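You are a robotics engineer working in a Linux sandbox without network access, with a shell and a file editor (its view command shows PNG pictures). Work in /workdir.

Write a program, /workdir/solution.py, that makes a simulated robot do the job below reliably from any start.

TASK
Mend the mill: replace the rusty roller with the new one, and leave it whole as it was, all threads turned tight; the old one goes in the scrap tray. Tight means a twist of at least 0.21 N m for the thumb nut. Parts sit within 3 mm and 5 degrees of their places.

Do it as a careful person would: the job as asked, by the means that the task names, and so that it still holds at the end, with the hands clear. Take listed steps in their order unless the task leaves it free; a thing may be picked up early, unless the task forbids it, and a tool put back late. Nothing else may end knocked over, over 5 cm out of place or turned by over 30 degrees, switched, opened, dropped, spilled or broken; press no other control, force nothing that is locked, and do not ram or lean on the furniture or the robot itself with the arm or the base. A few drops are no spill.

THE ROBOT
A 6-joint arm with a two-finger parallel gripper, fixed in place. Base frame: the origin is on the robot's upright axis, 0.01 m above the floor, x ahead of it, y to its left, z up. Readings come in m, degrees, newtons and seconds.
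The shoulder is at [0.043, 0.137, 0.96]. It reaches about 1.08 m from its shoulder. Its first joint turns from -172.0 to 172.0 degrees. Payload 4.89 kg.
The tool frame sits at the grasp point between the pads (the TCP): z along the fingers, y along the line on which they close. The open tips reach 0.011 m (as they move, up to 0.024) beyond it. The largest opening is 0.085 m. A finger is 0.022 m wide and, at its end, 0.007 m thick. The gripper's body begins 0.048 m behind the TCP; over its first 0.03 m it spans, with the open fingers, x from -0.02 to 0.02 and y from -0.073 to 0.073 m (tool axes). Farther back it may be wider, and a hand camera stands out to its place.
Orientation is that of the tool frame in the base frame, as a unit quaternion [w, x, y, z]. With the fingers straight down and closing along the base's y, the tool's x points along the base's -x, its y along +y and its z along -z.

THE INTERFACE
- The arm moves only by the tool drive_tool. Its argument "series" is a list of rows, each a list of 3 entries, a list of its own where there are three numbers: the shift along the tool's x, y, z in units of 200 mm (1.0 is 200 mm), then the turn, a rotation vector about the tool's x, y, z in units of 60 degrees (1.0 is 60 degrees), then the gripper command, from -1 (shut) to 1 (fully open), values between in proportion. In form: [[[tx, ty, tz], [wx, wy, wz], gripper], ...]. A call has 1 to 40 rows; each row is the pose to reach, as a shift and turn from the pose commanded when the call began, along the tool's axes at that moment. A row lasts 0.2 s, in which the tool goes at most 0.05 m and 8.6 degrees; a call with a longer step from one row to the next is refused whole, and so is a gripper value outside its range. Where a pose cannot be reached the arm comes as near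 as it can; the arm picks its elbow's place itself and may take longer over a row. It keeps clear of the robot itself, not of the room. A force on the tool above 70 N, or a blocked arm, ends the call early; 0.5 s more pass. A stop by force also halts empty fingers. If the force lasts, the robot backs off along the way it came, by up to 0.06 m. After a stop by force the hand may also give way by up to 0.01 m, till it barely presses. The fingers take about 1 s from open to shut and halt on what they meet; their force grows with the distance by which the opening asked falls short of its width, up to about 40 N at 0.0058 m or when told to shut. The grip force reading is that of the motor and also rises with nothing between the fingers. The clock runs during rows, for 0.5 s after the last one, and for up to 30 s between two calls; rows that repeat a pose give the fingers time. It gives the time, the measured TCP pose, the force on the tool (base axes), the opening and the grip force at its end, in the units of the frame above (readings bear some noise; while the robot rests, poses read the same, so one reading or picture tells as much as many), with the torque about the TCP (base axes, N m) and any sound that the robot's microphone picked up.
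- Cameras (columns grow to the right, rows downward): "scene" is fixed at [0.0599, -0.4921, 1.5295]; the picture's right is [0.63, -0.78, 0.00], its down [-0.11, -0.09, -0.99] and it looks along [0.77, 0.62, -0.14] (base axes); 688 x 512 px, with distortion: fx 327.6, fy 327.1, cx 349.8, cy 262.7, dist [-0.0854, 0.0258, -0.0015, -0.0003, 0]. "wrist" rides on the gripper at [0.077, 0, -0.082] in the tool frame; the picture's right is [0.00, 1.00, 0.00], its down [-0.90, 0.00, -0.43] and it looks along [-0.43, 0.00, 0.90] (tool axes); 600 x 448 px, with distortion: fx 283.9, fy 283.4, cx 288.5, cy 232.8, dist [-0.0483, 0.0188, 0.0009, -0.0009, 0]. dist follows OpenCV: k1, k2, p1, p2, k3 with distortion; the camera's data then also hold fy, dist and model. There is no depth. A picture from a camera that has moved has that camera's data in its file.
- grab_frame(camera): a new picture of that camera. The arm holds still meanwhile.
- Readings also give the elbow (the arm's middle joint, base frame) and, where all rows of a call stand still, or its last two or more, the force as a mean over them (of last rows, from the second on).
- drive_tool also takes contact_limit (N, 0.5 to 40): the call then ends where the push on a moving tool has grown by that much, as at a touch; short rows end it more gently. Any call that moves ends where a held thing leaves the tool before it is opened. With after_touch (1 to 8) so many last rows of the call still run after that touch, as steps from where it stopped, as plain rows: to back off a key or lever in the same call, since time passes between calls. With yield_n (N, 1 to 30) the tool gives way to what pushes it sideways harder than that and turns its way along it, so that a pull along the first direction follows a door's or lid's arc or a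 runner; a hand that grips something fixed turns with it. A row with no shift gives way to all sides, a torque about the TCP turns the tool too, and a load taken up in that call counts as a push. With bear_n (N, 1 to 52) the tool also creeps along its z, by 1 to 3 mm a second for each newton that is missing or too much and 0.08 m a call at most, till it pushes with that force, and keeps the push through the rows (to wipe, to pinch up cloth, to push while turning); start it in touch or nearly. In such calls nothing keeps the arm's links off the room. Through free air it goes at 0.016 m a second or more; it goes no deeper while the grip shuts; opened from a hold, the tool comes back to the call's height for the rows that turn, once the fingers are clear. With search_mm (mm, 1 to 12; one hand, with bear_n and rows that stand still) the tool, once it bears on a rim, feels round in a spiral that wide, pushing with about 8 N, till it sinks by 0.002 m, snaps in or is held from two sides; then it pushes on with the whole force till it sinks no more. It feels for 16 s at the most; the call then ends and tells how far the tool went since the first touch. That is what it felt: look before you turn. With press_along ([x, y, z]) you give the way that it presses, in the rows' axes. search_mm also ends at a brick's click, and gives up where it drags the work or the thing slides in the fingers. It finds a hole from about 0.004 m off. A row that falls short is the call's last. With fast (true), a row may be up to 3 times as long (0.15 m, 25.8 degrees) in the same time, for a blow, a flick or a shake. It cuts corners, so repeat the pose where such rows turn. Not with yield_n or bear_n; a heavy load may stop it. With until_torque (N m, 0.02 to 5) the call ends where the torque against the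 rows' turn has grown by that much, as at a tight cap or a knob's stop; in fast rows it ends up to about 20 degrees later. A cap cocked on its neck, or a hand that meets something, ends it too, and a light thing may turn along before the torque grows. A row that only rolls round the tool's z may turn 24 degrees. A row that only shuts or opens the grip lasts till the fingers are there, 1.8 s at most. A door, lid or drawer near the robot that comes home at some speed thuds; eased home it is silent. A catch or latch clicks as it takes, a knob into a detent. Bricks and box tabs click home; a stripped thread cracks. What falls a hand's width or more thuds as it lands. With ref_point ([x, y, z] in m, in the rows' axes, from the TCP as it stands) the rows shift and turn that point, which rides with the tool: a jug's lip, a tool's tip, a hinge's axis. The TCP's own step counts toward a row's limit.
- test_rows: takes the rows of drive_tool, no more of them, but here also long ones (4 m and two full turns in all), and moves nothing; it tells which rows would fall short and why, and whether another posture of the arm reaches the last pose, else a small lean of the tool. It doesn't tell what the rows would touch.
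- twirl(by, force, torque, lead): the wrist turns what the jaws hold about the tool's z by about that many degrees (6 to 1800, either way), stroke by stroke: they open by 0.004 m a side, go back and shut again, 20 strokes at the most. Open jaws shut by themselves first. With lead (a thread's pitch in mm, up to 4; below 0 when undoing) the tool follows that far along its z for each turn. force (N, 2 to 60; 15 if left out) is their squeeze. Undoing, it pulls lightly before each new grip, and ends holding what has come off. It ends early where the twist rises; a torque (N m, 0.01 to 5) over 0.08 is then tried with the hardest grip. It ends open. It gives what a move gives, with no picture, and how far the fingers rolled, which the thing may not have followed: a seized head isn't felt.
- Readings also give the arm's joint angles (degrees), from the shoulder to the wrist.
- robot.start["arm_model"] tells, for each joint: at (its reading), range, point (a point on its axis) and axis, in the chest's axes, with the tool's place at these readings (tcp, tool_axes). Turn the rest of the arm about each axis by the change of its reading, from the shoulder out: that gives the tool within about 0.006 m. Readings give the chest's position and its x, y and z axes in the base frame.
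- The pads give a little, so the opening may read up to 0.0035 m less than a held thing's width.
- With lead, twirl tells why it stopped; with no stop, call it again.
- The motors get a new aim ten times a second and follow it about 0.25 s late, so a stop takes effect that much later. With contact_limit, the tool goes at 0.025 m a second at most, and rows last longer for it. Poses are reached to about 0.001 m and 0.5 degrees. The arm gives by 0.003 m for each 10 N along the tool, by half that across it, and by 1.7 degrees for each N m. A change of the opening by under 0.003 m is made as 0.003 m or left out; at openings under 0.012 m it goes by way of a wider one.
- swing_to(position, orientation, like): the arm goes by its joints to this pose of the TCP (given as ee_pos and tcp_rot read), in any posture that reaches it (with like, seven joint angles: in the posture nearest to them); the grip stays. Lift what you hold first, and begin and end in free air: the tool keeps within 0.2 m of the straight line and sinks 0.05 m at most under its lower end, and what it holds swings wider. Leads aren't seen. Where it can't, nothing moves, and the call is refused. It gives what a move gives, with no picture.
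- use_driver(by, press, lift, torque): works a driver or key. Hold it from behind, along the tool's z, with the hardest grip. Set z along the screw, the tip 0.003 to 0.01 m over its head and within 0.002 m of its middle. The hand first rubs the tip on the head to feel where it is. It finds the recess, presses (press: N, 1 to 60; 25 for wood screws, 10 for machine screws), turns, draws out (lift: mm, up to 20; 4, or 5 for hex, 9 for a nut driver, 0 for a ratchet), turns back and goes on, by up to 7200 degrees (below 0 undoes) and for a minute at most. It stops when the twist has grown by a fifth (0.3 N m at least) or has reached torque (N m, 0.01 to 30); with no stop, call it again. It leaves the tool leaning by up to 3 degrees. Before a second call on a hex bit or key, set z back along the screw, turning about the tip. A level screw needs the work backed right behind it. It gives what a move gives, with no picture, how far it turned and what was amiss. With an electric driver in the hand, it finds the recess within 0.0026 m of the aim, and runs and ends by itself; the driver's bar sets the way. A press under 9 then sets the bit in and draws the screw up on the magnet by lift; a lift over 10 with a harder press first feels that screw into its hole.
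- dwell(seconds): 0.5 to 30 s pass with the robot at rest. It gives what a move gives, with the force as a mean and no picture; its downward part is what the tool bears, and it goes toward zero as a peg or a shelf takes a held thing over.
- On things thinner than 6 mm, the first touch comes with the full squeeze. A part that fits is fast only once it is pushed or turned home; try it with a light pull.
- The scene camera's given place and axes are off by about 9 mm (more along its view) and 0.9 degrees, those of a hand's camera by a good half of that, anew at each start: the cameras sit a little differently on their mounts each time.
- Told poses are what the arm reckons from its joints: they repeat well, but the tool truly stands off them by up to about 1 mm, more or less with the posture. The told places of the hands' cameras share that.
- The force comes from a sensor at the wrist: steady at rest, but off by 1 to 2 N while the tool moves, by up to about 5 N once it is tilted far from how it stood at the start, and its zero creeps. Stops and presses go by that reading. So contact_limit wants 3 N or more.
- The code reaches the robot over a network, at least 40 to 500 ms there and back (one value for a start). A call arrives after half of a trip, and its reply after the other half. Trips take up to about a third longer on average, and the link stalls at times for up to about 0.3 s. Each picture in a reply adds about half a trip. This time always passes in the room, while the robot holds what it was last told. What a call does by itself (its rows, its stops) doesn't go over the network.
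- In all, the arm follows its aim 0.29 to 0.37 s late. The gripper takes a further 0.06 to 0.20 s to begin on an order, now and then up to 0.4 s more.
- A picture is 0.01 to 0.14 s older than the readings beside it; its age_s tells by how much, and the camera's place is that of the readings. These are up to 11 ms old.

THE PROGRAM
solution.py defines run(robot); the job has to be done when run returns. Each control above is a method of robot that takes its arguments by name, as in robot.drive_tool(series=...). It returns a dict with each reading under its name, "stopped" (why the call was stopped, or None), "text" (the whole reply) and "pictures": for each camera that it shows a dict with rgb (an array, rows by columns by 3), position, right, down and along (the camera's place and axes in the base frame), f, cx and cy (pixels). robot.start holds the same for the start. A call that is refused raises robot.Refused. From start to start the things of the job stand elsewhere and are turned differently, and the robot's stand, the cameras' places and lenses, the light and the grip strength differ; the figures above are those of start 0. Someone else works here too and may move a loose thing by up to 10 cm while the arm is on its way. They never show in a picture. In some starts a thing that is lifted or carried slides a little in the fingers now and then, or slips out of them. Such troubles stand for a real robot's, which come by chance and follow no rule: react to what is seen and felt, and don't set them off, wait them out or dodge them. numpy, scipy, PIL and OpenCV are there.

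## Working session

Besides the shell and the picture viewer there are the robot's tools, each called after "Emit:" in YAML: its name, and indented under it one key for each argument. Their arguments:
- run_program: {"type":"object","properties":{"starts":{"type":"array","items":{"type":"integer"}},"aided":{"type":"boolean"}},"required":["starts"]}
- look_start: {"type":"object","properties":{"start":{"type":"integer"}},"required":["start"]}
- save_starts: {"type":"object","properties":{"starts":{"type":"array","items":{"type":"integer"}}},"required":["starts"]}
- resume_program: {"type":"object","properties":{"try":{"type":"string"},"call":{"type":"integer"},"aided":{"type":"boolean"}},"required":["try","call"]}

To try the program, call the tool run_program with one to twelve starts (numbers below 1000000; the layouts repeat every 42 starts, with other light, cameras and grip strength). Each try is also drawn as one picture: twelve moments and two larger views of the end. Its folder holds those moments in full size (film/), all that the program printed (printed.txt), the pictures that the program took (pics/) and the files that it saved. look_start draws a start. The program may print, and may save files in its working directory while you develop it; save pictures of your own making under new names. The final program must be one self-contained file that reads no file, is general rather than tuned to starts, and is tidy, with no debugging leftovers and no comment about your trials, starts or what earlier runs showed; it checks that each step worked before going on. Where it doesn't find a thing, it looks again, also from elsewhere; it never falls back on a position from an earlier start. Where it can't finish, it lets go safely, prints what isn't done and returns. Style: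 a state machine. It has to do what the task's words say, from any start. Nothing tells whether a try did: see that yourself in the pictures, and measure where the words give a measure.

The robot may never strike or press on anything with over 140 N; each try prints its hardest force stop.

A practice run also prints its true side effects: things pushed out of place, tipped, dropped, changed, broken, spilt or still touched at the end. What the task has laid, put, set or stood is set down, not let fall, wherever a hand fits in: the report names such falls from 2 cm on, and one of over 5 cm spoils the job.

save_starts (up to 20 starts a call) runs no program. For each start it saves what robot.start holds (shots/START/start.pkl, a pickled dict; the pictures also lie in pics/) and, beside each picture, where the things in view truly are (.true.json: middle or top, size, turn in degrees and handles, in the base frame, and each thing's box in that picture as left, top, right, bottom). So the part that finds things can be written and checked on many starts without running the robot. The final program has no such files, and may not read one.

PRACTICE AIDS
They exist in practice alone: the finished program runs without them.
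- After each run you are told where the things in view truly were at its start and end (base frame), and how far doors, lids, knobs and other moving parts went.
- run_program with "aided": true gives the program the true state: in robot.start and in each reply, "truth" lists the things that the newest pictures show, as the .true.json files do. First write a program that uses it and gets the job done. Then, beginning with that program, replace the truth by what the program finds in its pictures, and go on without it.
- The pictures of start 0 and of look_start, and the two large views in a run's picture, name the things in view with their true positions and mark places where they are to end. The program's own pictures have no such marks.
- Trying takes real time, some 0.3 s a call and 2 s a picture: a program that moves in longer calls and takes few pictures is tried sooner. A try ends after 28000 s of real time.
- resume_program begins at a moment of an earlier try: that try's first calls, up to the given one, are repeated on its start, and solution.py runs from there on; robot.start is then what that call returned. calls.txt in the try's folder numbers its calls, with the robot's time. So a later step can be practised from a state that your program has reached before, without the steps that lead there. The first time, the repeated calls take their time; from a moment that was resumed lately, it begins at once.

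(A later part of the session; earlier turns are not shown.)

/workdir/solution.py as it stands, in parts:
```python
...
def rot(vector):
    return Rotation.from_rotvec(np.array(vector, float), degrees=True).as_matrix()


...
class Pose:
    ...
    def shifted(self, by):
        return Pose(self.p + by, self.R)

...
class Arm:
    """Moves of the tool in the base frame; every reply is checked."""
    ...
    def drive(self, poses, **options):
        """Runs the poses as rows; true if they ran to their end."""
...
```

Emit:
run_program:
  starts: [136,148,132,134,147,130,153,152,167,144,162,139]

```text
start 136: the program ran to its end; ended at 1766 s after 603 calls; force stops 0; side effects: none; picture: runs/023_start136/film.png
truly, at the start (base frame, m): drive roller middle [0.537, 0.556, 0.826], turned -26.0 degrees; roller middle [0.489, 0.553, 0.815], turned -41.0 degrees; roller middle [0.806, 0.314, 0.773], turned 75.0 degrees; bridge plate middle [0.526, 0.543, 0.867], turned -41.0 degrees; bronze bush middle [0.489, 0.553, 0.872], turned -41.0 degrees; bronze bush middle [0.54, 0.508, 0.872], turned -41.0 degrees; mill crank middle [0.519, 0.519, 0.921], turned -116.0 degrees; thumb nut middle [0.459, 0.601, 0.88], turned -41.0 degrees; thumb nut middle [0.592, 0.485, 0.88], turned -41.0 degrees; rusty roller middle [0.54, 0.508, 0.815], turned -41.0 degrees; scrap tray top [0.863, 0.259, 0.736], turned -43.0 degrees
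truly, at the end (base frame, m): drive roller middle [0.537, 0.556, 0.826], turned -26.0 degrees; roller middle [0.489, 0.553, 0.815], turned -41.0 degrees; roller middle [0.54, 0.508, 0.815], turned -132.0 degrees; bridge plate middle [0.526, 0.543, 0.867], turned -41.0 degrees; bronze bush middle [0.489, 0.553, 0.872], turned -41.0 degrees; bronze bush middle [0.54, 0.508, 0.872], turned -41.0 degrees; mill crank middle [0.518, 0.52, 0.921], turned -116.0 degrees; thumb nut middle [0.459, 0.601, 0.88], turned 123.0 degrees; thumb nut middle [0.592, 0.485, 0.88], turned 37.0 degrees; rusty roller middle [0.867, 0.259, 0.761], turned 139.0 degrees; scrap tray top [0.863, 0.259, 0.736], turned -43.0 degrees

start 148: the program ran to its end; ended at 1522 s after 687 calls; force stops 0; side effects: none; picture: runs/023_start148/film.png
truly, at the start (base frame, m): drive roller middle [0.089, 0.884, 0.836], turned 20.0 degrees; roller middle [0.058, 0.847, 0.825], turned 5.0 degrees; roller middle [0.227, 0.847, 0.789], turned 46.0 degrees; bridge plate middle [0.09, 0.867, 0.878], turned 5.0 degrees; bronze bush middle [0.089, 0.884, 0.883], turned 5.0 degrees; bronze bush middle [0.058, 0.847, 0.883], turned 5.0 degrees; bronze bush middle [0.126, 0.853, 0.883], turned 5.0 degrees; mill crank middle [0.103, 0.846, 0.931], turned -70.0 degrees; thumb nut middle [0.003, 0.86, 0.891], turned 5.0 degrees; thumb nut middle [0.178, 0.875, 0.891], turned 5.0 degrees; rusty roller middle [0.126, 0.853, 0.825], turned 5.0 degrees; scrap tray top [0.481, 0.892, 0.747], turned 14.0 degrees
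truly, at the end (base frame, m): drive roller middle [0.089, 0.884, 0.836], turned 20.0 degrees; roller middle [0.058, 0.847, 0.825], turned 5.0 degrees; roller middle [0.125, 0.854, 0.825], turned 155.0 degrees; bridge plate middle [-0.286, 0.804, 0.749], turned 50.0 degrees; mill crank middle [-0.122, 0.758, 0.773], turned -25.0 degrees; thumb nut middle [0.002, 0.729, 0.75], turned -117.0 degrees; thumb nut middle [0.261, 0.752, 0.75], turned 167.0 degrees; rusty roller middle [0.489, 0.897, 0.771], turned -165.0 degrees; scrap tray top [0.481, 0.892, 0.747], turned 14.0 degrees; leaflet middle [-0.126, 1.106, 0.875], turned 3.0 degrees; scrap tray middle [0.481, 0.892, 0.758], turned 14.0 degrees
fit the new roller: the new roller does not stand in its socket
fit the new roller: it slipped out of the fingers
fit the new roller: the new roller does not stand in its socket
fit the new roller: the new roller does not stand in its socket
Not done: fit the new roller

start 132: the simulator could not run this start; take another

start 134: the program ran to its end; ended at 2173 s after 721 calls; force stops 0; side effects: none; picture: runs/023_start134/film.png
truly, at the start (base frame, m): drive roller middle [0.873, -0.152, 0.827], turned -76.0 degrees; roller middle [0.84, -0.117, 0.816], turned -91.0 degrees; roller middle [0.968, -0.289, 0.801], turned -157.0 degrees; bridge plate middle [0.856, -0.151, 0.868], turned -91.0 degrees; bronze bush middle [0.84, -0.117, 0.873], turned -91.0 degrees; bronze bush middle [0.838, -0.185, 0.873], turned -91.0 degrees; mill crank middle [0.833, -0.161, 0.922], turned -166.0 degrees; thumb nut middle [0.858, -0.063, 0.881], turned -91.0 degrees; thumb nut middle [0.854, -0.239, 0.881], turned -91.0 degrees;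 rusty roller middle [0.838, -0.185, 0.816], turned -91.0 degrees; scrap tray top [0.886, -0.529, 0.737], turned -81.0 degrees
truly, at the end (base frame, m): drive roller middle [0.873, -0.152, 0.827], turned -76.0 degrees; roller middle [0.84, -0.117, 0.816], turned -91.0 degrees; roller middle [0.838, -0.185, 0.816], turned -151.0 degrees; bridge plate middle [0.856, -0.151, 0.868], turned -91.0 degrees; bronze bush middle [0.873, -0.151, 0.874], turned -91.0 degrees; bronze bush middle [0.84, -0.117, 0.874], turned -91.0 degrees; bronze bush middle [0.838, -0.185, 0.874], turned -92.0 degrees; mill crank middle [0.833, -0.162, 0.922], turned -166.0 degrees; thumb nut middle [0.858, -0.063, 0.881], turned 11.0 degrees; thumb nut middle [0.854, -0.239, 0.881], turned 75.0 degrees; rusty roller middle [0.887, -0.526, 0.761], turned -98.0 degrees; scrap tray top [0.886, -0.529, 0.737], turned -81.0 degrees
fit the new roller: the new roller does not stand in its socket
put on the bridge: the bridge does not go onto its seat

start 147: the program ran to its end; ended at 1843 s after 669 calls; force stops 0; side effects: mill crank on the floor; picture: runs/023_start147/film.png
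truly, at the start (base frame, m): drive roller middle [0.665, 0.578, 0.834], turned -28.0 degrees; roller middle [0.617, 0.576, 0.824], turned -43.0 degrees; roller middle [0.529, 0.541, 0.809], turned 88.0 degrees; bridge plate middle [0.654, 0.566, 0.876], turned -43.0 degrees; bronze bush middle [0.665, 0.578, 0.881], turned -43.0 degrees; bronze bush middle [0.617, 0.576, 0.881], turned -43.0 degrees; bronze bush middle [0.667, 0.53, 0.881], turned -43.0 degrees; mill crank middle [0.646, 0.542, 0.929], turned -118.0 degrees; thumb nut middle [0.589, 0.626, 0.889], turned -43.0 degrees; thumb nut middle [0.718, 0.506, 0.889], turned -43.0 degrees; rusty roller middle [0.667, 0.53, 0.824], turned -43.0 degrees; scrap tray top [0.7, 0.357, 0.745], turned 48.0 degrees; scrap tray middle [0.7, 0.357, 0.756], turned 48.0 degrees
truly, at the end (base frame, m): drive roller middle [0.665, 0.578, 0.834], turned -28.0 degrees; roller middle [0.617, 0.576, 0.824], turned -43.0 degrees; roller middle [0.667, 0.53, 0.824], turned 172.0 degrees; bridge plate middle [0.654, 0.565, 0.876], turned -43.0 degrees; bronze bush middle [0.665, 0.578, 0.881], turned -43.0 degrees; bronze bush middle [0.617, 0.576, 0.881], turned -44.0 degrees; bronze bush middle [0.667, 0.53, 0.881], turned -43.0 degrees; thumb nut middle [0.589, 0.626, 0.889], turned -142.0 degrees; thumb nut middle [0.718, 0.506, 0.889], turned 3.0 degrees; rusty roller middle [0.687, 0.368, 0.769], turned 52.0 degrees; scrap tray top [0.7, 0.357, 0.745], turned 48.0 degrees; leaflet middle [0.658, 0.881, 0.873], turned -43.0 degrees; scrap tray middle [0.7, 0.357, 0.756], turned 48.0 degrees
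take off the crank: it slipped out of the fingers
take off the crank: the crank is not to be seen
fit the new roller: the new roller does not stand in its socket
fit the new roller: the new roller does not stand in its socket
put on the crank: the crank is not to be seen
put on the crank: the crank is not to be seen
put on the crank: the crank is not to be seen
put on the crank: the crank is not to be seen
Not done: put on the crank

start 130: the simulator could not run this start; take another

start 153: the program ran to its end; ended at 1853 s after 699 calls; force stops 0; side effects: none; picture: runs/023_start153/film.png
truly, at the start (base frame, m): roller middle [0.045, 0.734, 0.817], turned 4.0 degrees; roller middle [0.037, 0.849, 0.802], turned -20.0 degrees; bridge plate middle [0.077, 0.753, 0.869], turned 4.0 degrees; bronze bush middle [0.045, 0.734, 0.874], turned 4.0 degrees; bronze bush middle [0.112, 0.739, 0.874], turned 4.0 degrees; mill crank middle [0.089, 0.732, 0.922], turned -71.0 degrees; thumb nut middle [-0.01, 0.747, 0.882], turned 4.0 degrees; thumb nut middle [0.165, 0.759, 0.882], turned 4.0 degrees; rusty roller middle [0.112, 0.739, 0.817], turned 4.0 degrees; scrap tray top [0.431, 0.743, 0.738], turned -5.0 degrees
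truly, at the end (base frame, m): drive roller middle [0.076, 0.77, 0.827], turned 19.0 degrees; roller middle [0.044, 0.734, 0.817], turned 4.0 degrees; roller middle [0.112, 0.739, 0.817], turned 94.0 degrees; bridge plate middle [0.077, 0.754, 0.869], turned 4.0 degrees; bronze bush middle [0.076, 0.771, 0.874], turned 4.0 degrees; bronze bush middle [0.044, 0.735, 0.875], turned 4.0 degrees; bronze bush middle [0.112, 0.739, 0.874], turned 4.0 degrees; mill crank middle [0.09, 0.732, 0.923], turned -71.0 degrees; thumb nut middle [-0.01, 0.747, 0.882], turned -172.0 degrees; thumb nut middle [0.165, 0.759, 0.882], turned 98.0 degrees; rusty roller middle [0.427, 0.748, 0.762], turned 175.0 degrees; scrap tray top [0.431, 0.743, 0.738], turned -5.0 degrees
put on the bridge: the bridge does not go onto its seat

start 152: the program ran to its end; ended at 1913 s after 706 calls; force stops 0; side effects: none; picture: runs/023_start152/film.png
truly, at the start (base frame, m): drive roller middle [0.552, 0.533, 0.842], turned -23.0 degrees; roller middle [0.504, 0.528, 0.832], turned -38.0 degrees; roller middle [0.624, 0.275, 0.774], turned -26.0 degrees; bridge plate middle [0.542, 0.52, 0.884], turned -38.0 degrees; bronze bush middle [0.504, 0.528, 0.889], turned -38.0 degrees; bronze bush middle [0.558, 0.485, 0.889], turned -38.0 degrees; mill crank middle [0.536, 0.496, 0.938], turned -113.0 degrees; thumb nut middle [0.473, 0.574, 0.897], turned -38.0 degrees; thumb nut middle [0.61, 0.465, 0.897], turned -38.0 degrees; rusty roller middle [0.558, 0.485, 0.832], turned -38.0 degrees; scrap tray top [0.824, 0.297, 0.753], turned -29.0 degrees
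truly, at the end (base frame, m): drive roller middle [0.552, 0.533, 0.842], turned -23.0 degrees; roller middle [0.504, 0.528, 0.832], turned -38.0 degrees; roller middle [0.558, 0.485, 0.832], turned -99.0 degrees; bridge plate middle [0.542, 0.52, 0.884], turned -38.0 degrees; bronze bush middle [0.552, 0.533, 0.889], turned -38.0 degrees; bronze bush middle [0.505, 0.528, 0.889], turned -38.0 degrees; bronze bush middle [0.558, 0.486, 0.889], turned -38.0 degrees; mill crank middle [0.536, 0.496, 0.938], turned -113.0 degrees; thumb nut middle [0.473, 0.574, 0.897], turned 124.0 degrees; thumb nut middle [0.61, 0.465, 0.897], turned -45.0 degrees; rusty roller middle [0.815, 0.282, 0.777], turned 155.0 degrees; scrap tray top [0.824, 0.297, 0.753], turned -29.0 degrees
fit the new roller: the new roller does not go onto its seat

start 167: the program ran to its end; ended at 1840 s after 632 calls; force stops 0; side effects: none; picture: runs/023_start167/film.png
truly, at the start (base frame, m): drive roller middle [0.126, 0.724, 0.842], turned 16.0 degrees; roller middle [0.092, 0.69, 0.831], turned 1.0 degrees; roller middle [0.262, 0.586, 0.773], turned -29.0 degrees; bridge plate middle [0.126, 0.707, 0.883], turned 1.0 degrees; bronze bush middle [0.092, 0.69, 0.888], turned 1.0 degrees; bronze bush middle [0.16, 0.691, 0.888], turned 1.0 degrees; mill crank middle [0.137, 0.685, 0.937], turned -74.0 degrees; thumb nut middle [0.038, 0.706, 0.896], turned 1.0 degrees; thumb nut middle [0.214, 0.708, 0.896], turned 1.0 degrees; rusty roller middle [0.16, 0.691, 0.831], turned 1.0 degrees; scrap tray top [0.495, 0.703, 0.752], turned -26.0 degrees
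truly, at the end (base frame, m): drive roller middle [0.126, 0.724, 0.842], turned 16.0 degrees; roller middle [0.092, 0.69, 0.831], turned 1.0 degrees; roller middle [0.16, 0.691, 0.831], turned -151.0 degrees; bridge plate middle [0.126, 0.708, 0.883], turned 1.0 degrees; bronze bush middle [0.092, 0.69, 0.888], turned 1.0 degrees; bronze bush middle [0.16, 0.691, 0.888], turned 1.0 degrees; mill crank middle [0.136, 0.685, 0.937], turned -74.0 degrees; thumb nut middle [0.038, 0.706, 0.896], turned 177.0 degrees; thumb nut middle [0.214, 0.708, 0.896], turned -114.0 degrees; rusty roller middle [0.484, 0.69, 0.777], turned 154.0 degrees; scrap tray top [0.495, 0.703, 0.752], turned -26.0 degrees
tighten the left nut: the fingers did not shut on the left nut

start 144: the program ran to its end; ended at 2157 s after 702 calls; force stops 0; side effects: none; picture: runs/023_start144/film.png
truly, at the start (base frame, m): drive roller middle [0.17, 0.729, 0.835], turned 15.0 degrees; roller middle [0.136, 0.695, 0.825], turned 0.0 degrees; roller middle [0.318, 0.648, 0.766], turned 131.0 degrees; bridge plate middle [0.17, 0.712, 0.877], turned 0.0 degrees; bronze bush middle [0.136, 0.695, 0.882], turned 0.0 degrees; mill crank middle [0.18, 0.69, 0.931], turned -75.0 degrees; thumb nut middle [0.082, 0.712, 0.89], turned 0.0 degrees; thumb nut middle [0.258, 0.712, 0.89], turned 0.0 degrees; rusty roller middle [0.204, 0.695, 0.825], turned 0.0 degrees; scrap tray top [0.557, 0.648, 0.746], turned -3.0 degrees
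truly, at the end (base frame, m): drive roller middle [0.17, 0.729, 0.835], turned 15.0 degrees; roller middle [0.136, 0.695, 0.825], turned 0.0 degrees; roller middle [0.204, 0.695, 0.825], turned -59.0 degrees; bridge plate middle [0.17, 0.713, 0.877], turned 0.0 degrees; bronze bush middle [0.136, 0.696, 0.882], turned 0.0 degrees; bronze bush middle [0.204, 0.695, 0.882], turned 0.0 degrees; mill crank middle [0.18, 0.69, 0.931], turned -75.0 degrees; thumb nut middle [0.082, 0.712, 0.89], turned 142.0 degrees; thumb nut middle [0.258, 0.712, 0.89], turned 143.0 degrees; rusty roller middle [0.557, 0.63, 0.77], turned 176.0 degrees; scrap tray top [0.557, 0.648, 0.746], turned -3.0 degrees
fit the new roller: the new roller does not stand in its socket
fit the new roller: the new roller does not stand in its socket

start 162: the program ran to its end; ended at 1739 s after 534 calls; force stops 0; side effects: none; picture: runs/023_start162/film.png
truly, at the start (base frame, m): drive roller middle [0.151, 0.874, 0.828], turned 8.0 degrees; roller middle [0.113, 0.844, 0.817], turned -7.0 degrees; roller middle [0.388, 0.863, 0.802], turned -173.0 degrees; bridge plate middle [0.149, 0.857, 0.87], turned -7.0 degrees; bronze bush middle [0.18, 0.836, 0.875], turned -7.0 degrees; mill crank middle [0.156, 0.833, 0.923], turned -82.0 degrees; thumb nut middle [0.061, 0.867, 0.883], turned -7.0 degrees; thumb nut middle [0.236, 0.846, 0.883], turned -7.0 degrees; rusty roller middle [0.18, 0.836, 0.817], turned -7.0 degrees; scrap tray top [0.524, 0.749, 0.739], turned 0.0 degrees
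truly, at the end (base frame, m): drive roller middle [0.151, 0.874, 0.828], turned 8.0 degrees; roller middle [0.113, 0.844, 0.817], turned -7.0 degrees; roller middle [0.18, 0.836, 0.817], turned -67.0 degrees; bridge plate middle [0.149, 0.857, 0.87], turned -7.0 degrees; bronze bush middle [0.151, 0.874, 0.875], turned -7.0 degrees; bronze bush middle [0.113, 0.844, 0.875], turned -7.0 degrees; bronze bush middle [0.18, 0.836, 0.875], turned -7.0 degrees; mill crank middle [0.157, 0.833, 0.923], turned -82.0 degrees; thumb nut middle [0.061, 0.867, 0.883], turned 144.0 degrees; thumb nut middle [0.236, 0.846, 0.883], turned -85.0 degrees; rusty roller middle [0.518, 0.734, 0.763], turned 180.0 degrees; scrap tray top [0.524, 0.749, 0.739], turned 0.0 degrees

start 139: the simulator could not run this start; take another
```

```bash
cd /workdir && W=160 ./lg '023_start147' | sed -n '/== take off the crank/,/== undo the left/p' | head -40; W=160 ./lg '023_*' 'sits new|^#|!!|\*\*' ; for d in runs/023_*; do echo $d; grep -B1 "sits new" $d/log.txt | grep merit | sed 's/  */ /g'; done
```

```text
36 p12 == take off the crank
36 p12 choose crank [0. 17. 16.9] y-75.0 t2.6 . None -> grip(h180 l-0 o45) 
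44 p13 sight crank False shift [-0.5 0.1 -0.] turn [-0.2 0.1 -0.2] merit 0.75 w24.0
46 p13 ** ['heard: thud, thud, thud', 'stopped in row 5: the held thing left the tool; the commanded pose is now the measured one']
46 p13 !! Slipped('it slipped out of the fingers')
46 p13 > recover .
47 p13 ** ['heard: thud, thud']
53 p15 merit crank 2 [-111.6 -2.5 -133.8] y-75.0 t9.2 0.05
53 p15 find crank [2] [1] -> ([21.8 349.3 -120.6] y-28.3 t90.8 0.54) (3s cpu)
57 p17 merit crank 2 [21.6 349.5 -119.8] y-29.1 t90.8 0.00
57 p17 find crank [4] [1] -> ([35.6 303.4 -122.9] y61.3 t88.6 0.26) 
61 p19 merit crank 2 [21.8 347.7 -119.9] y-26.3 t90.7 0.00
61 p19 find crank [6] [1] -> ([-11.1 343.3 -135.3] y7.4 t12.2 0.02) 
65 p21 merit crank 2 [21.7 350.6 -119.8] y-29.4 t90.8 0.00
65 p21 find crank [8] [1] -> ([-11.1 343.3 -135.3] y7.4 t12.2 0.02) (37s cpu)
67 p23 merit crank 2 [21.9 350.9 -119.6] y-29.3 t91.0 0.00
67 p23 find crank [10] [1] -> ([-11.1 343.3 -135.3] y7.4 t12.2 0.02) (2s cpu)
69 p25 merit crank 2 [21. 348.8 -119.8] y-28.9 t90.9 0.00
69 p25 find crank [12] [1] -> ([-11.1 343.3 -135.3] y7.4 t12.2 0.02) (2s cpu)
69 p25 ! recover Trouble('the crank is not to be seen')
69 p25 > recover .
69 p25 == take off the crank
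69 p25 == undo the left nut
# 023_start130
# 023_start132
# 023_start134
320 p55 sits new roller -> False 
320 p55 !! Trouble('the new roller does not stand in its socket')
379 p65 sits new roller -> True 
496 p75 !! Trouble('the bridge does not go onto its seat')
698 p108 ** ['the tool went since the first touch: [-0.0003, -0.0002, -0.0179]', 'stopped in row 10: it sank and bears again, or is held from two sides; the com
# 023_start136
382 p62 sits new roller -> True 
# 023_start139
# 023_start144
377 p61 sits new roller -> False 
377 p61 !! Trouble('the new roller does not stand in its socket')
433 p71 sits new roller -> False 
433 p71 !! Trouble('the new roller does not stand in its socket')
492 p81 sits new roller -> True 
678 p111 ** ['the tool went since the first touch: [-0.0005, -0.0019, -0.0001]', 'stopped in row 10: it sank and bears again, or is held from two sides; the com
# 023_start147
46 p13 ** ['heard: thud, thud, thud', 'stopped in row 5: the held thing left the tool; the commanded pose is now the measured one']
46 p13 !! Slipped('it slipped out of the fingers')
47 p13 ** ['heard: thud, thud']
320 p62 sits new roller -> False 
320 p62 !! Trouble('the new roller does not stand in its socket')
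375 p72 sits new roller -> False 
375 p72 !! Trouble('the new roller does not stand in its socket')
439 p83 sits new roller -> True 
527 p97 ** ['the tool went since the first touch: [-0.0002, -0.0004, -0.0071]', 'stopped in row 10: it sank and bears again, or is held from two sides; the comm
585 p105 ** ['the tool went since the first touch: [0.0006, 0.0, -0.007]', 'stopped in row 10: it sank and bears again, or is held from two sides; the commanded
618 p119 !! Trouble('the crank is not to be seen')
635 p131 !! Trouble('the crank is not to be seen')
652 p143 !! Trouble('the crank is not to be seen')
669 p155 !! Trouble('the crank is not to be seen')
# 023_start148
440 p63 sits new roller -> False 
440 p63 !! Trouble('the new roller does not stand in its socket')
471 p69 ** ['stopped in row 4: the held thing left the tool; the commanded pose is now the measured one']
471 p69 !! Slipped('it slipped out of the fingers')
625 p92 sits new roller -> False 
625 p92 !! Trouble('the new roller does not stand in its socket')
687 p102 sits new roller -> False 
687 p102 !! Trouble('the new roller does not stand in its socket')
# 023_start152
394 p57 !! Trouble('the new roller does not go onto its seat')
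486 p71 sits new roller -> True 
682 p101 ** ['the tool went since the first touch: [-0.0005, -0.0004, -0.0189]', 'stopped in row 10: it sank and bears again, or is held from two sides; the com
# 023_start153
327 p54 sits new roller -> True 
446 p64 !! Trouble('the bridge does not go onto its seat')
# 023_start162
315 p52 sits new roller -> True 
449 p74 ** ['the tool went since the first touch: [0.0001, -0.0002, -0.0008]']
# 023_start167
366 p59 sits new roller -> True 
442 p71 !! Trouble('the fingers did not shut on the left nut')
545 p91 ** ['the tool went since the first touch: [0.0, -0.0002, -0.0009]']
runs/023_start130
runs/023_start132
runs/023_start134
 320 1089s p55 merit new roller 2 [ 34.2 -17.3 -117.8] y0.7 t0.4 1.14
 379 1202s p65 merit new roller 2 [ 34.9 -17.1 -118.1] y0.2 t0.4 1.24
runs/023_start136
 382 1081s p62 merit new roller 2 [ 32.7 -17. -118.5] y-0.2 t0.6 0.90
runs/023_start139
runs/023_start144
 377 1184s p61 merit new roller 2 [ 33.3 -16.3 -117.9] y-0.7 t0.4 1.29
 433 1290s p71 merit new roller 2 [ 33. -15.6 -117.7] y0.7 t0.7 1.24
 492 1400s p81 merit new roller 2 [ 34.2 -16.8 -117.9] y1.3 t0.0 1.23
runs/023_start147
 320 961s p62 merit new roller 2 [ 33.8 -16.7 -117.7] y-2.6 t0.3 1.15
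 375 1048s p72 merit new roller 2 [ 33.7 -16.3 -117.6] y0.0 t0.1 1.12
 439 1144s p83 merit new roller 2 [ 33.3 -16.5 -118. ] y4.5 t0.5 1.11
runs/023_start148
 440 1121s p63 merit new roller 2 [ 33.1 -16.3 -117.7] y1.0 t0.3 1.11
 625 1417s p92 merit new roller 2 [ 33.7 -16.7 -117.8] y1.0 t0.1 1.16
 687 1521s p102 merit new roller 2 [ 33. -16.5 -117.7] y0.4 t0.0 1.13
runs/023_start152
 486 1212s p71 merit new roller 2 [ 34. -16.1 -118.5] y-0.1 t0.2 1.00
runs/023_start153
 327 956s p54 merit new roller 2 [ 34.1 -16.1 -118.3] y-0.1 t0.3 1.11
runs/023_start162
 315 1011s p52 merit new roller 2 [ 34.6 -16.1 -118.4] y-1.2 t0.6 1.09
runs/023_start167
 366 1043s p59 merit new roller 2 [ 33.8 -16. -118.2] y-1.0 t0.4 1.23
```

```bash
cd /workdir && sed -n 52,66p runs/023_start147/calls.txt | cut -c1-250; ls runs/023_start147/film
```

```text
52 109.4 s drive_tool
53 109.4 s grab_frame
54 115.3 s drive_tool
55 118.4 s drive_tool
56 118.5 s grab_frame
57 118.6 s grab_frame
58 121.5 s drive_tool
59 122.4 s drive_tool
60 122.5 s grab_frame
61 122.5 s grab_frame
62 125.5 s drive_tool
63 126.5 s drive_tool
64 126.5 s grab_frame
65 126.8 s grab_frame
66 127.1 s grab_frame
00_0s.png
01_23s.png
02_58s.png
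03_95s.png
04_121s.png
05_355s.png
06_488s.png
07_763s.png
08_943s.png
09_1162s.png
10_1692s.png
11_1843s.png
```

```bash
cd /workdir && for s in 134 153; do W=120 ./lg "023_start$s" | sed -n '/== put on the bridge/,/== tighten the left/p' | grep -E "touch|sight|insert|merit" | sed 's/ short [0-9.]*//' ; done
```

```text
385 p67 merit bridge 2 [-20.3 -150.4 -129.3] y-0.2 t0.0 1.10
391 p69 merit bridge 1 [-20.3 -150.3 -129.3] y-0.2 t0.0 1.17
404 p70 sight bridge False shift [-0.1 -0.6 0.] turn [-0.2 -0.2 -0.1] merit 1.03 w58.0
408 p71 sight bridge True shift [0. 0. 0.] turn [0. 0. 0.] merit 0.99 w58.0
413 p71 > insert [0. 0. 0.] y-0.0 t0.0 44
420 p71 touch [-16.7 0. 26.7] y-179.9 t0.3 F [-0.6 -0.7 -5.1]
422 p72 sight bridge True shift [0. 0. 0.] turn [0. 0. 0.] merit 0.97 w58.0
428 p72 touch [-15.8 -0.1 28.9] y-179.9 t0.3 F [-0.5 1.3 -5.2]
435 p72 touch [-17.1 0.1 28.2] y-179.8 t0.2 F [-0.9 -3.5 -5.9]
442 p72 touch [-17. 0.6 29.4] y179.9 t0.3 F [-3.5 -1.1 -6.4]
444 p73 sight bridge True shift [0. 0. 0.] turn [0. 0. 0.] merit 0.93 w58.0
450 p73 touch [-16.6 -0.4 27.9] y179.9 t0.5 F [2.5 -0.6 -5.8]
457 p73 touch [-16.3 -0.2 30.] y179.9 t0.2 F [0.7 1.1 -6.]
464 p73 touch [-17.4 0. 32.] y179.9 t0.5 F [-0.7 -1.8 -6.1]
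466 p74 sight bridge True shift [0. 0. 0.] turn [0. 0. 0.] merit 0.95 w58.0
472 p74 touch [-16.2 0.8 31.7] y179.9 t0.3 F [-3.3 1.2 -6.1]
479 p74 touch [-17.5 -0.5 28.3] y179.9 t0.2 F [1. -3.4 -5.]
486 p74 touch [-16.8 -0.4 31.2] y179.9 t0.4 F [0.1 0.3 -6.]
488 p75 sight bridge True shift [0. 0. 0.] turn [0. 0. 0.] merit 0.94 w58.0
494 p75 touch [-17.8 0.9 28.8] y179.9 t0.3 F [-4.9 -2.6 -5.1]
496 p75 ! insert Trouble('the bridge does not go onto its seat')
497 p76 sight bridge True shift [0. 0. 0.] turn [0. 0. 0.] merit 0.94 w58.0
502 p78 sight bridge True shift [0. 0. 0.] turn [0. 0. 0.] merit 1.00 w58.0
506 p78 touch [-16.4 -149.8 -112.4] y-179.6 t0.4 F [0.2 -0.6 -2.9]
515 p80 merit bridge 2 [0.7 -150.2 -129.3] y0.4 t0.0 1.05
521 p82 merit bridge 1 [0.6 -150.3 -129.3] y0.4 t0.0 1.13
533 p83 sight bridge False shift [-0.1 -0.3 -0.1] turn [-0.4 -0.4 -0.] merit 0.99 w58.0
537 p84 sight bridge True shift [0. 0. 0.] turn [0. 0. 0.] merit 0.94 w58.0
542 p84 > insert [0. 0. 0.] y-0.0 t0.0 44
549 p84 touch [-16.9 0. 16.6] y-179.9 t0.1 F [-1.3 -1.6 -4.6]
549 p84 insert -> -4.95 
558 p86 merit bridge 2 [-0.2 -0.2 0.5] y-0.1 t0.5 0.95
334 p56 merit bridge 2 [-339.8 -29.4 -129.3] y89.6 t0.0 1.05
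341 p58 merit bridge 1 [-340.2 -29.1 -129.3] y89.8 t0.0 1.01
354 p59 sight bridge False shift [-0.4 0.2 -0.1] turn [0. -0.2 -0.3] merit 0.90 w58.1
359 p60 sight bridge True shift [0. 0. 0.] turn [0. 0. 0.] merit 0.93 w58.1
364 p60 > insert [0. 0. 0.] y0.0 t0.0 44
371 p60 touch [-16.6 0.2 43.4] y-179.7 t0.2 F [0.4 1.1 -4.]
373 p61 sight bridge True shift [0. 0. 0.] turn [0. 0. 0.] merit 0.96 w58.1
377 p61 touch [-16.5 0.1 27.9] y-179.7 t0.3 F [0.5 0.9 -3.4]
384 p61 touch [-17.3 0.3 28.4] y-179.8 t0.2 F [5.3 -0.7 -4.7]
391 p61 touch [-17.3 0.9 29.9] y-180.0 t0.1 F [2.8 -3.4 -4.6]
393 p62 sight bridge True shift [0. 0. 0.] turn [0. 0. 0.] merit 0.95 w58.1
399 p62 touch [-17.2 -0.2 28.2] y-179.8 t0.5 F [1.9 1.7 -4.6]
406 p62 touch [-15.7 -0.3 28.8] y-179.7 t0.2 F [-2.7 1.7 -5.3]
413 p62 touch [-17.2 -0.1 31.2] y-179.7 t0.1 F [2. 0.5 -4.5]
415 p63 sight bridge True shift [0. 0. 0.] turn [0. 0. 0.] merit 0.90 w58.1
421 p63 touch [-16.2 0.8 29.] y-180.0 t0.3 F [-1.6 -1.7 -3.4]
428 p63 touch [-17.5 -0.2 31.7] y-179.8 t0.3 F [3.4 2. -4.7]
435 p63 touch [-16.4 -1.1 28.7] y-179.8 t0.6 F [-1.1 4.1 -4.8]
437 p64 sight bridge True shift [0.2 -0.2 0.4] turn [0. 0.5 0.1] merit 0.92 w58.1
443 p64 touch [-17.3 0.6 29.1] y-179.8 t0.6 F [1.6 -2.9 -4.2]
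446 p64 ! insert Trouble('the bridge does not go onto its seat')
447 p65 sight bridge True shift [0. 0. 0.] turn [0. 0. 0.] merit 0.87 w58.1
453 p67 sight bridge True shift [0. 0. 0.] turn [0. 0. 0.] merit 0.84 w58.1
460 p67 touch [-340.5 -47.2 -112.8] y-89.1 t0.8 F [0.4 0.8 -3.8]
469 p69 merit bridge 2 [-341.1 -29.5 -129.3] y90.7 t0.0 1.03
475 p71 merit bridge 1 [-340.8 -29.6 -129.3] y90.7 t0.0 0.99
488 p72 sight bridge False shift [-0.2 -0. -0.1] turn [0.1 -0.2 0.] merit 0.85 w58.1
493 p73 sight bridge True shift [0. 0. 0.] turn [0. 0. 0.] merit 0.91 w58.1
498 p73 > insert [0. 0. 0.] y0.0 t0.0 44
506 p73 touch [-16.5 0.2 16.] y179.9 t0.3 F [0.3 0.7 -1.]
506 p73 insert -> -4.38 
515 p75 merit bridge 2 [0.4 0.7 0.] y-0.2 t0.4 0.96
```

```bash
cd /workdir && W=120 ./lg "023_start152" | sed -n '/== fit the new/,/== put on the br/p' | grep -E "touch|sight|insert|merit|choose|recover" | sed 's/ short [0-9.]*//' | head -42;  W=120 ./lg "023_start167" | sed -n '/== tighten the left/,/insert/p'; W=140 ./lg "023_start148" | sed -n '/^4[5-9][0-9]/p'
```

```text
287 p46 merit new roller 2 [215.1 -74.7 -117.5] y-164.3 t83.9 0.98
287 p46 choose new roller [225.3 -30.3 -128.3] y38.5 t0.0 . . -> grip(h-0 l-0 o30) 
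287 p46 choose new roller [220. -130. -135.3] y38.5 t0.0 . . -> grip(h-0 l-0 o30) 
294 p48 merit new roller 2 [214.9 -74.9 -118.1] y-163.4 t83.5 0.95
294 p48 choose new roller [214.9 -74.9 -118.1] y-163.4 t83.5 . . -> grip(h22 l55 o60) 
300 p50 merit new roller 1 [216.4 -73.9 -116.7] y-164.1 t83.5 0.94
313 p51 sight new roller False shift [-0.2 -0.5 0.5] turn [-0.1 -0.4 -0.4] merit 0.49 w41.2
314 p51 choose new roller [225.3 -30.3 -128.3] y38.5 t0.0 . . -> grip(h-0 l-0 o30) 
314 p51 choose new roller [220. -130. -135.3] y38.5 t0.0 . . -> grip(h-0 l-0 o30) 
319 p53 sight new roller True shift [0. 0. 0.] turn [0. 0. 0.] merit 0.91 w41.2
323 p53 > insert [225.3 -30.3 -128.3] y58.5 t0.0 13
330 p53 touch [223.5 -38.9 -53.3] y-99.4 t55.0 F [0.2 -0.5 -5.2]
332 p54 sight new roller True shift [-0.7 0.6 -1.7] turn [-0.1 4.9 0.8] merit 1.13 w40.8
338 p54 touch [224.5 -37.2 -53.4] y-97.3 t59.8 F [-0.1 -0.8 -4.]
345 p54 touch [223.5 -41.1 -54.6] y-97.6 t59.8 F [-1.6 -0.1 -4.4]
350 p54 touch [222.9 -38.9 -53.5] y-97.5 t59.9 F [-0.5 -0.9 -4.]
352 p55 sight new roller True shift [0. 0. 0.] turn [0. 0. 0.] merit 0.84 w40.8
358 p55 touch [227.2 -39.5 -53.3] y-97.6 t60.1 F [-0.5 -0.2 -3.5]
365 p55 touch [225.7 -34.8 -53.3] y-97.3 t59.8 F [-0.2 -0.9 -3.5]
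368 p55 touch [223.4 -43.3 -53.6] y-98.0 t59.7 F [0.7 0.3 -5.3]
370 p56 sight new roller True shift [0. 0. 0.] turn [0. 0. 0.] merit 0.96 w40.8
372 p56 touch [222.9 -37.2 -53.3] y-98.1 t59.6 F [-0.4 -0.9 -3.2]
377 p56 touch [226.4 -41.5 -53.3] y-97.4 t59.8 F [0.7 -0.3 -2.8]
384 p56 touch [226.2 -37.9 -53.2] y-98.2 t59.9 F [-0.6 0. -3.4]
386 p57 sight new roller True shift [0. 0. 0.] turn [0. 0. 0.] merit 0.82 w40.8
392 p57 touch [221.7 -40.9 -54.9] y-97.5 t59.8 F [-1.1 -1. -5.]
394 p57 ! insert Trouble('the new roller does not go onto its seat')
394 p57 > recover .
396 p58 sight new roller True shift [0. 0. 0.] turn [0. 0. 0.] merit 0.81 w40.8
401 p60 sight new roller True shift [0. 0. 0.] turn [0. 0. 0.] merit 1.11 w40.8
406 p60 > insert [225.3 -30.3 -128.3] y78.5 t0.0 13
413 p60 touch [227.6 -39.1 -53.4] y-77.5 t59.7 F [-0.9 -0.4 -2.6]
415 p61 sight new roller True shift [0. 0. 0.] turn [0. 0. 0.] merit 0.82 w40.8
418 p61 touch [227.5 -37.1 -53.4] y-77.5 t59.7 F [-1. -0.4 -4.]
425 p61 touch [227.6 -41.5 -67.3] y-78.3 t59.7 F [-1.3 0. -3.8]
425 p61 insert -> -5.66 
436 p63 merit new roller 2 [225.8 -30.4 -128.] y81.5 t0.0 0.87
436 p63 choose new roller [225.8 -30.4 -128.] y81.5 t0.0 . . -> grip(h-0 l-0 o30) 
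442 p65 merit new roller 2 [225.7 -30.3 -128.8] y81.8 t0.0 0.85
442 p65 choose new roller [225.7 -30.3 -128.8] y81.8 t0.0 . . -> grip(h-0 l-0 o30) 
446 p66 merit new roller 1 [225.7 -30. -128.8] y81.3 t0.0 0.64
456 p67 sight new roller False shift [-0.7 -0. -0.3] turn [-0. 0.3 0.2] merit 0.67 w12.0
417 p67 == tighten the left nut
423 p69 merit left nut 2 [-179.9 -109.8 -128.3] y107.2 t0.0 0.75
423 p69 choose left nut [-179.9 -109.8 -128.3] y107.2 t0.0 . None -> grip(h-13 l-0 o45) 
427 p70 all_as_known . [-52.9 595.8 773.4] -> True 
429 p71 merit left nut 1 [-179.9 -109.7 -128.3] y110.0 t0.0 0.85
429 p71 unmoved left nut . -> True 
442 p71 !! Trouble('the fingers did not shut on the left nut')
442 p71 > recover .
444 p71 == tighten the left nut
451 p73 merit left nut 2 [-179.6 -110.5 -128.3] y107.0 t0.0 0.00
451 p73 find left nut [2] [1] -> ([-155.6 -103.1 -120.6] y-72.2 t90.2 0.00) 
457 p75 merit left nut 2 [-180.7 -109.2 -128.3] y107.3 t0.0 0.00
457 p75 find left nut [4] [1] -> ([47.5 366. -120.6] y-25.7 t87.9 0.28) 
463 p77 merit left nut 2 [-183.7 -109.7 -128.3] y107.2 t0.0 0.00
463 p77 find left nut [6] [1] -> ([-109. -159.9 -128.3] y2.5 t0.0 0.81) 
469 p79 merit left nut 2 [-108.5 -159.8 -128.3] y-0.3 t0.0 0.85
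469 p79 choose left nut [-108.5 -159.8 -128.3] y-0.3 t0.0 . None -> grip(h88 l-0 o45) 
473 p80 all_as_known . [19. 546.5 773.4] -> True 
475 p81 merit left nut 1 [-108.8 -160.1 -128.3] y2.7 t0.0 0.83
475 p81 unmoved left nut . -> True 
481 p82 sight left nut False shift [-0. 0.1 0.] turn [-0. -0.1 -0.] merit 0.52 w29.6
485 p83 sight left nut True shift [0.6 0.1 0.4] turn [-0. 2.9 -0.] merit 0.47 w29.6
486 p83 > insert [-88. 0. 20.5] y88.8 t0.0 9
453 p67 merit new roller 2 [33.8 -16.8 -118.1] y119.9 t0.0 1.13
453 p67 choose new roller [33.8 -16.8 -118.1] y119.9 t0.0 . . -> grip(h-0 l-0 o30) 
457 p68 merit new roller 1 [34.1 -16.3 -118.4] y119.8 t0.0 0.74
457 p68 unmoved new roller . -> True 
466 p69 sight new roller False shift [-0.5 -0. 0.3] turn [0. -0.2 0.2] merit 0.86 w12.0
471 p69 ** ['stopped in row 4: the held thing left the tool; the commanded pose is now the measured one']
471 p69 !! Slipped('it slipped out of the fingers')
471 p69 > recover .
478 p71 merit new roller 2 [48.4 -38.1 -135.3] y120.9 t0.0 0.06
478 p71 find new roller [2] [1] -> ([50.4 -51.4 -88.3] y33.5 t102.1 1.08) (6s cpu)
483 p73 merit new roller 2 [51.4 -50.1 -90.3] y31.5 t101.2 1.09
483 p73 == fit the new roller
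489 p75 merit new roller 2 [50.7 -51.3 -87.8] y35.5 t102.5 1.08
489 p75 choose new roller [225.1 -30.6 -128.3] y-5.1 t0.0 . . -> grip(h-0 l-0 o30) 
489 p75 choose new roller [80. -130. -135.3] y-5.1 t0.0 . . -> grip(h-0 l-0 o30) 
489 p75 spots_for new roller . . -> [36] 
495 p77 merit new roller 2 [50.5 -51.6 -87.5] y36.0 t102.6 1.05
495 p77 choose new roller [50.5 -51.6 -87.5] y36.0 t102.6 . . -> grip(h-15 l55 o60) 
499 p78 all_as_known . [147.8 758.5 785.7] -> True 
```

```bash
cd /workdir
sed -n 412,422p runs/023_start134/calls.txt; cat > dev/x.py <<'E'

np.set_printoptions(suppress=True, precision=1)
def run(robot):
    a = Arm(robot); a.opening = 0; z0 = a.pose.p[2] - 10.7
    def show(tag):
        print(tag, 'h %.1f' % (a.pose.p[2] - z0), a.pose.p[:2], a.force, a.stopped[:50])
    def truth():
        r = robot.grab_frame(camera='wrist'); print([(t['name'][:8], t['centre'][2], t['tilt']) for t in r['truth'] if 'centre' in t and ('bush' in t['name'] or 'bridge' in t['name'] or 'roller' in t['name'])])
    show('start'); truth()
    a.drive([a.aim] * 8, bear_n=3); a.aim = a.pose; show('bear3')
    ring = [a.aim.shifted(rot(Z * k * 60)[:, 0] * 0.6) for k in range(12)] + [a.aim] * 3
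    a.drive(ring, bear_n=3); a.aim = a.pose; show('wiggle3')
    a.drive([a.aim] * 8, bear_n=3); a.aim = a.pose; show('bear3'); truth()
    a.drive([a.aim] * 8, bear_n=6); a.aim = a.pose; show('bear6'); truth()
E
cat src/[a-d]_*.py dev/x.py > solution.py
```

```text
412 1262.9 s drive_tool
413 1264.4 s drive_tool
414 1266.0 s drive_tool
415 1267.5 s drive_tool
416 1268.9 s drive_tool
417 1270.3 s drive_tool
418 1272.1 s drive_tool
419 1273.5 s drive_tool
420 1281.3 s drive_tool
421 1282.8 s drive_tool
422 1283.3 s grab_frame
```

Emit:
resume_program:
  try: "023_start134"
  call: 420
  aided: true

```text
start 134: the program ran to its end; ended at 1295 s after 7 calls; force stops 0; side effects: mill bridge is still touched; picture: runs/024_start134/film.png
truly, at the start (base frame, m): drive roller middle [0.873, -0.152, 0.827], turned -76.0 degrees; roller middle [0.84, -0.117, 0.816], turned -91.0 degrees; roller middle [0.968, -0.289, 0.801], turned -157.0 degrees; bridge plate middle [0.856, -0.151, 0.868], turned -91.0 degrees; bronze bush middle [0.84, -0.117, 0.873], turned -91.0 degrees; bronze bush middle [0.838, -0.185, 0.873], turned -91.0 degrees; mill crank middle [0.833, -0.161, 0.922], turned -166.0 degrees; thumb nut middle [0.858, -0.063, 0.881], turned -91.0 degrees; thumb nut middle [0.854, -0.239, 0.881], turned -91.0 degrees; rusty roller middle [0.838, -0.185, 0.816], turned -91.0 degrees; scrap tray top [0.886, -0.529, 0.737], turned -81.0 degrees
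truly, at the end (base frame, m): drive roller middle [0.873, -0.152, 0.827], turned -76.0 degrees; roller middle [0.84, -0.117, 0.816], turned -91.0 degrees; roller middle [0.838, -0.185, 0.816], turned -151.0 degrees; bridge plate middle [0.856, -0.151, 0.868], turned -91.0 degrees; bronze bush middle [0.873, -0.152, 0.873], turned -91.0 degrees; bronze bush middle [0.84, -0.117, 0.873], turned -91.0 degrees; bronze bush middle [0.838, -0.185, 0.873], turned -91.0 degrees; mill crank middle [0.832, 0.069, 0.763], turned -166.0 degrees; thumb nut middle [0.814, 0.169, 0.74], turned 46.0 degrees; thumb nut middle [0.722, -0.288, 0.74], turned 48.0 degrees; rusty roller middle [0.887, -0.526, 0.761], turned -98.0 degrees; scrap tray top [0.886, -0.529, 0.737], turned -81.0 degrees; leaflet middle [1.11, 0.129, 0.866], turned -76.0 degrees; scrap tray middle [0.886, -0.529, 0.748], turned -81.0 degrees
start h 10.7 [ 856.5 -135.5] [-0.6 -0.7 -5.1] stopped in row 34: the force on the tool changed b
[('drive ro', 0.827, 0), ('roller', 0.816, 0), ('roller', 0.816, 0), ('bridge p', 0.879, 1), ('bronze b', 0.884, 1), ('bronze b', 0.884, 1), ('bronze b', 0.885, 1), ('rusty ro', 0.761, 86)]
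bear3 h 1.7 [ 856.9 -136. ] [-1.3 -0.9 -4.9] 
wiggle3 h 0.2 [ 856.5 -135.8] [-1.  -0.4 -2.1] 
bear3 h 0.2 [ 856.5 -135.8] [-1.1 -0.5 -1.9] 
[('drive ro', 0.827, 0), ('roller', 0.816, 0), ('roller', 0.816, 0), ('bridge p', 0.868, 0), ('bronze b', 0.873, 0), ('bronze b', 0.873, 0), ('bronze b', 0.873, 0), ('rusty ro', 0.761, 86)]
bear6 h 0.2 [ 856.5 -135.8] [-0.7 -0.6  0.8] 
[('drive ro', 0.827, 0), ('roller', 0.816, 0), ('roller', 0.816, 0), ('bridge p', 0.868, 0), ('bronze b', 0.873, 0), ('bronze b', 0.873, 0), ('bronze b', 0.873, 0), ('rusty ro', 0.761, 86)]
```

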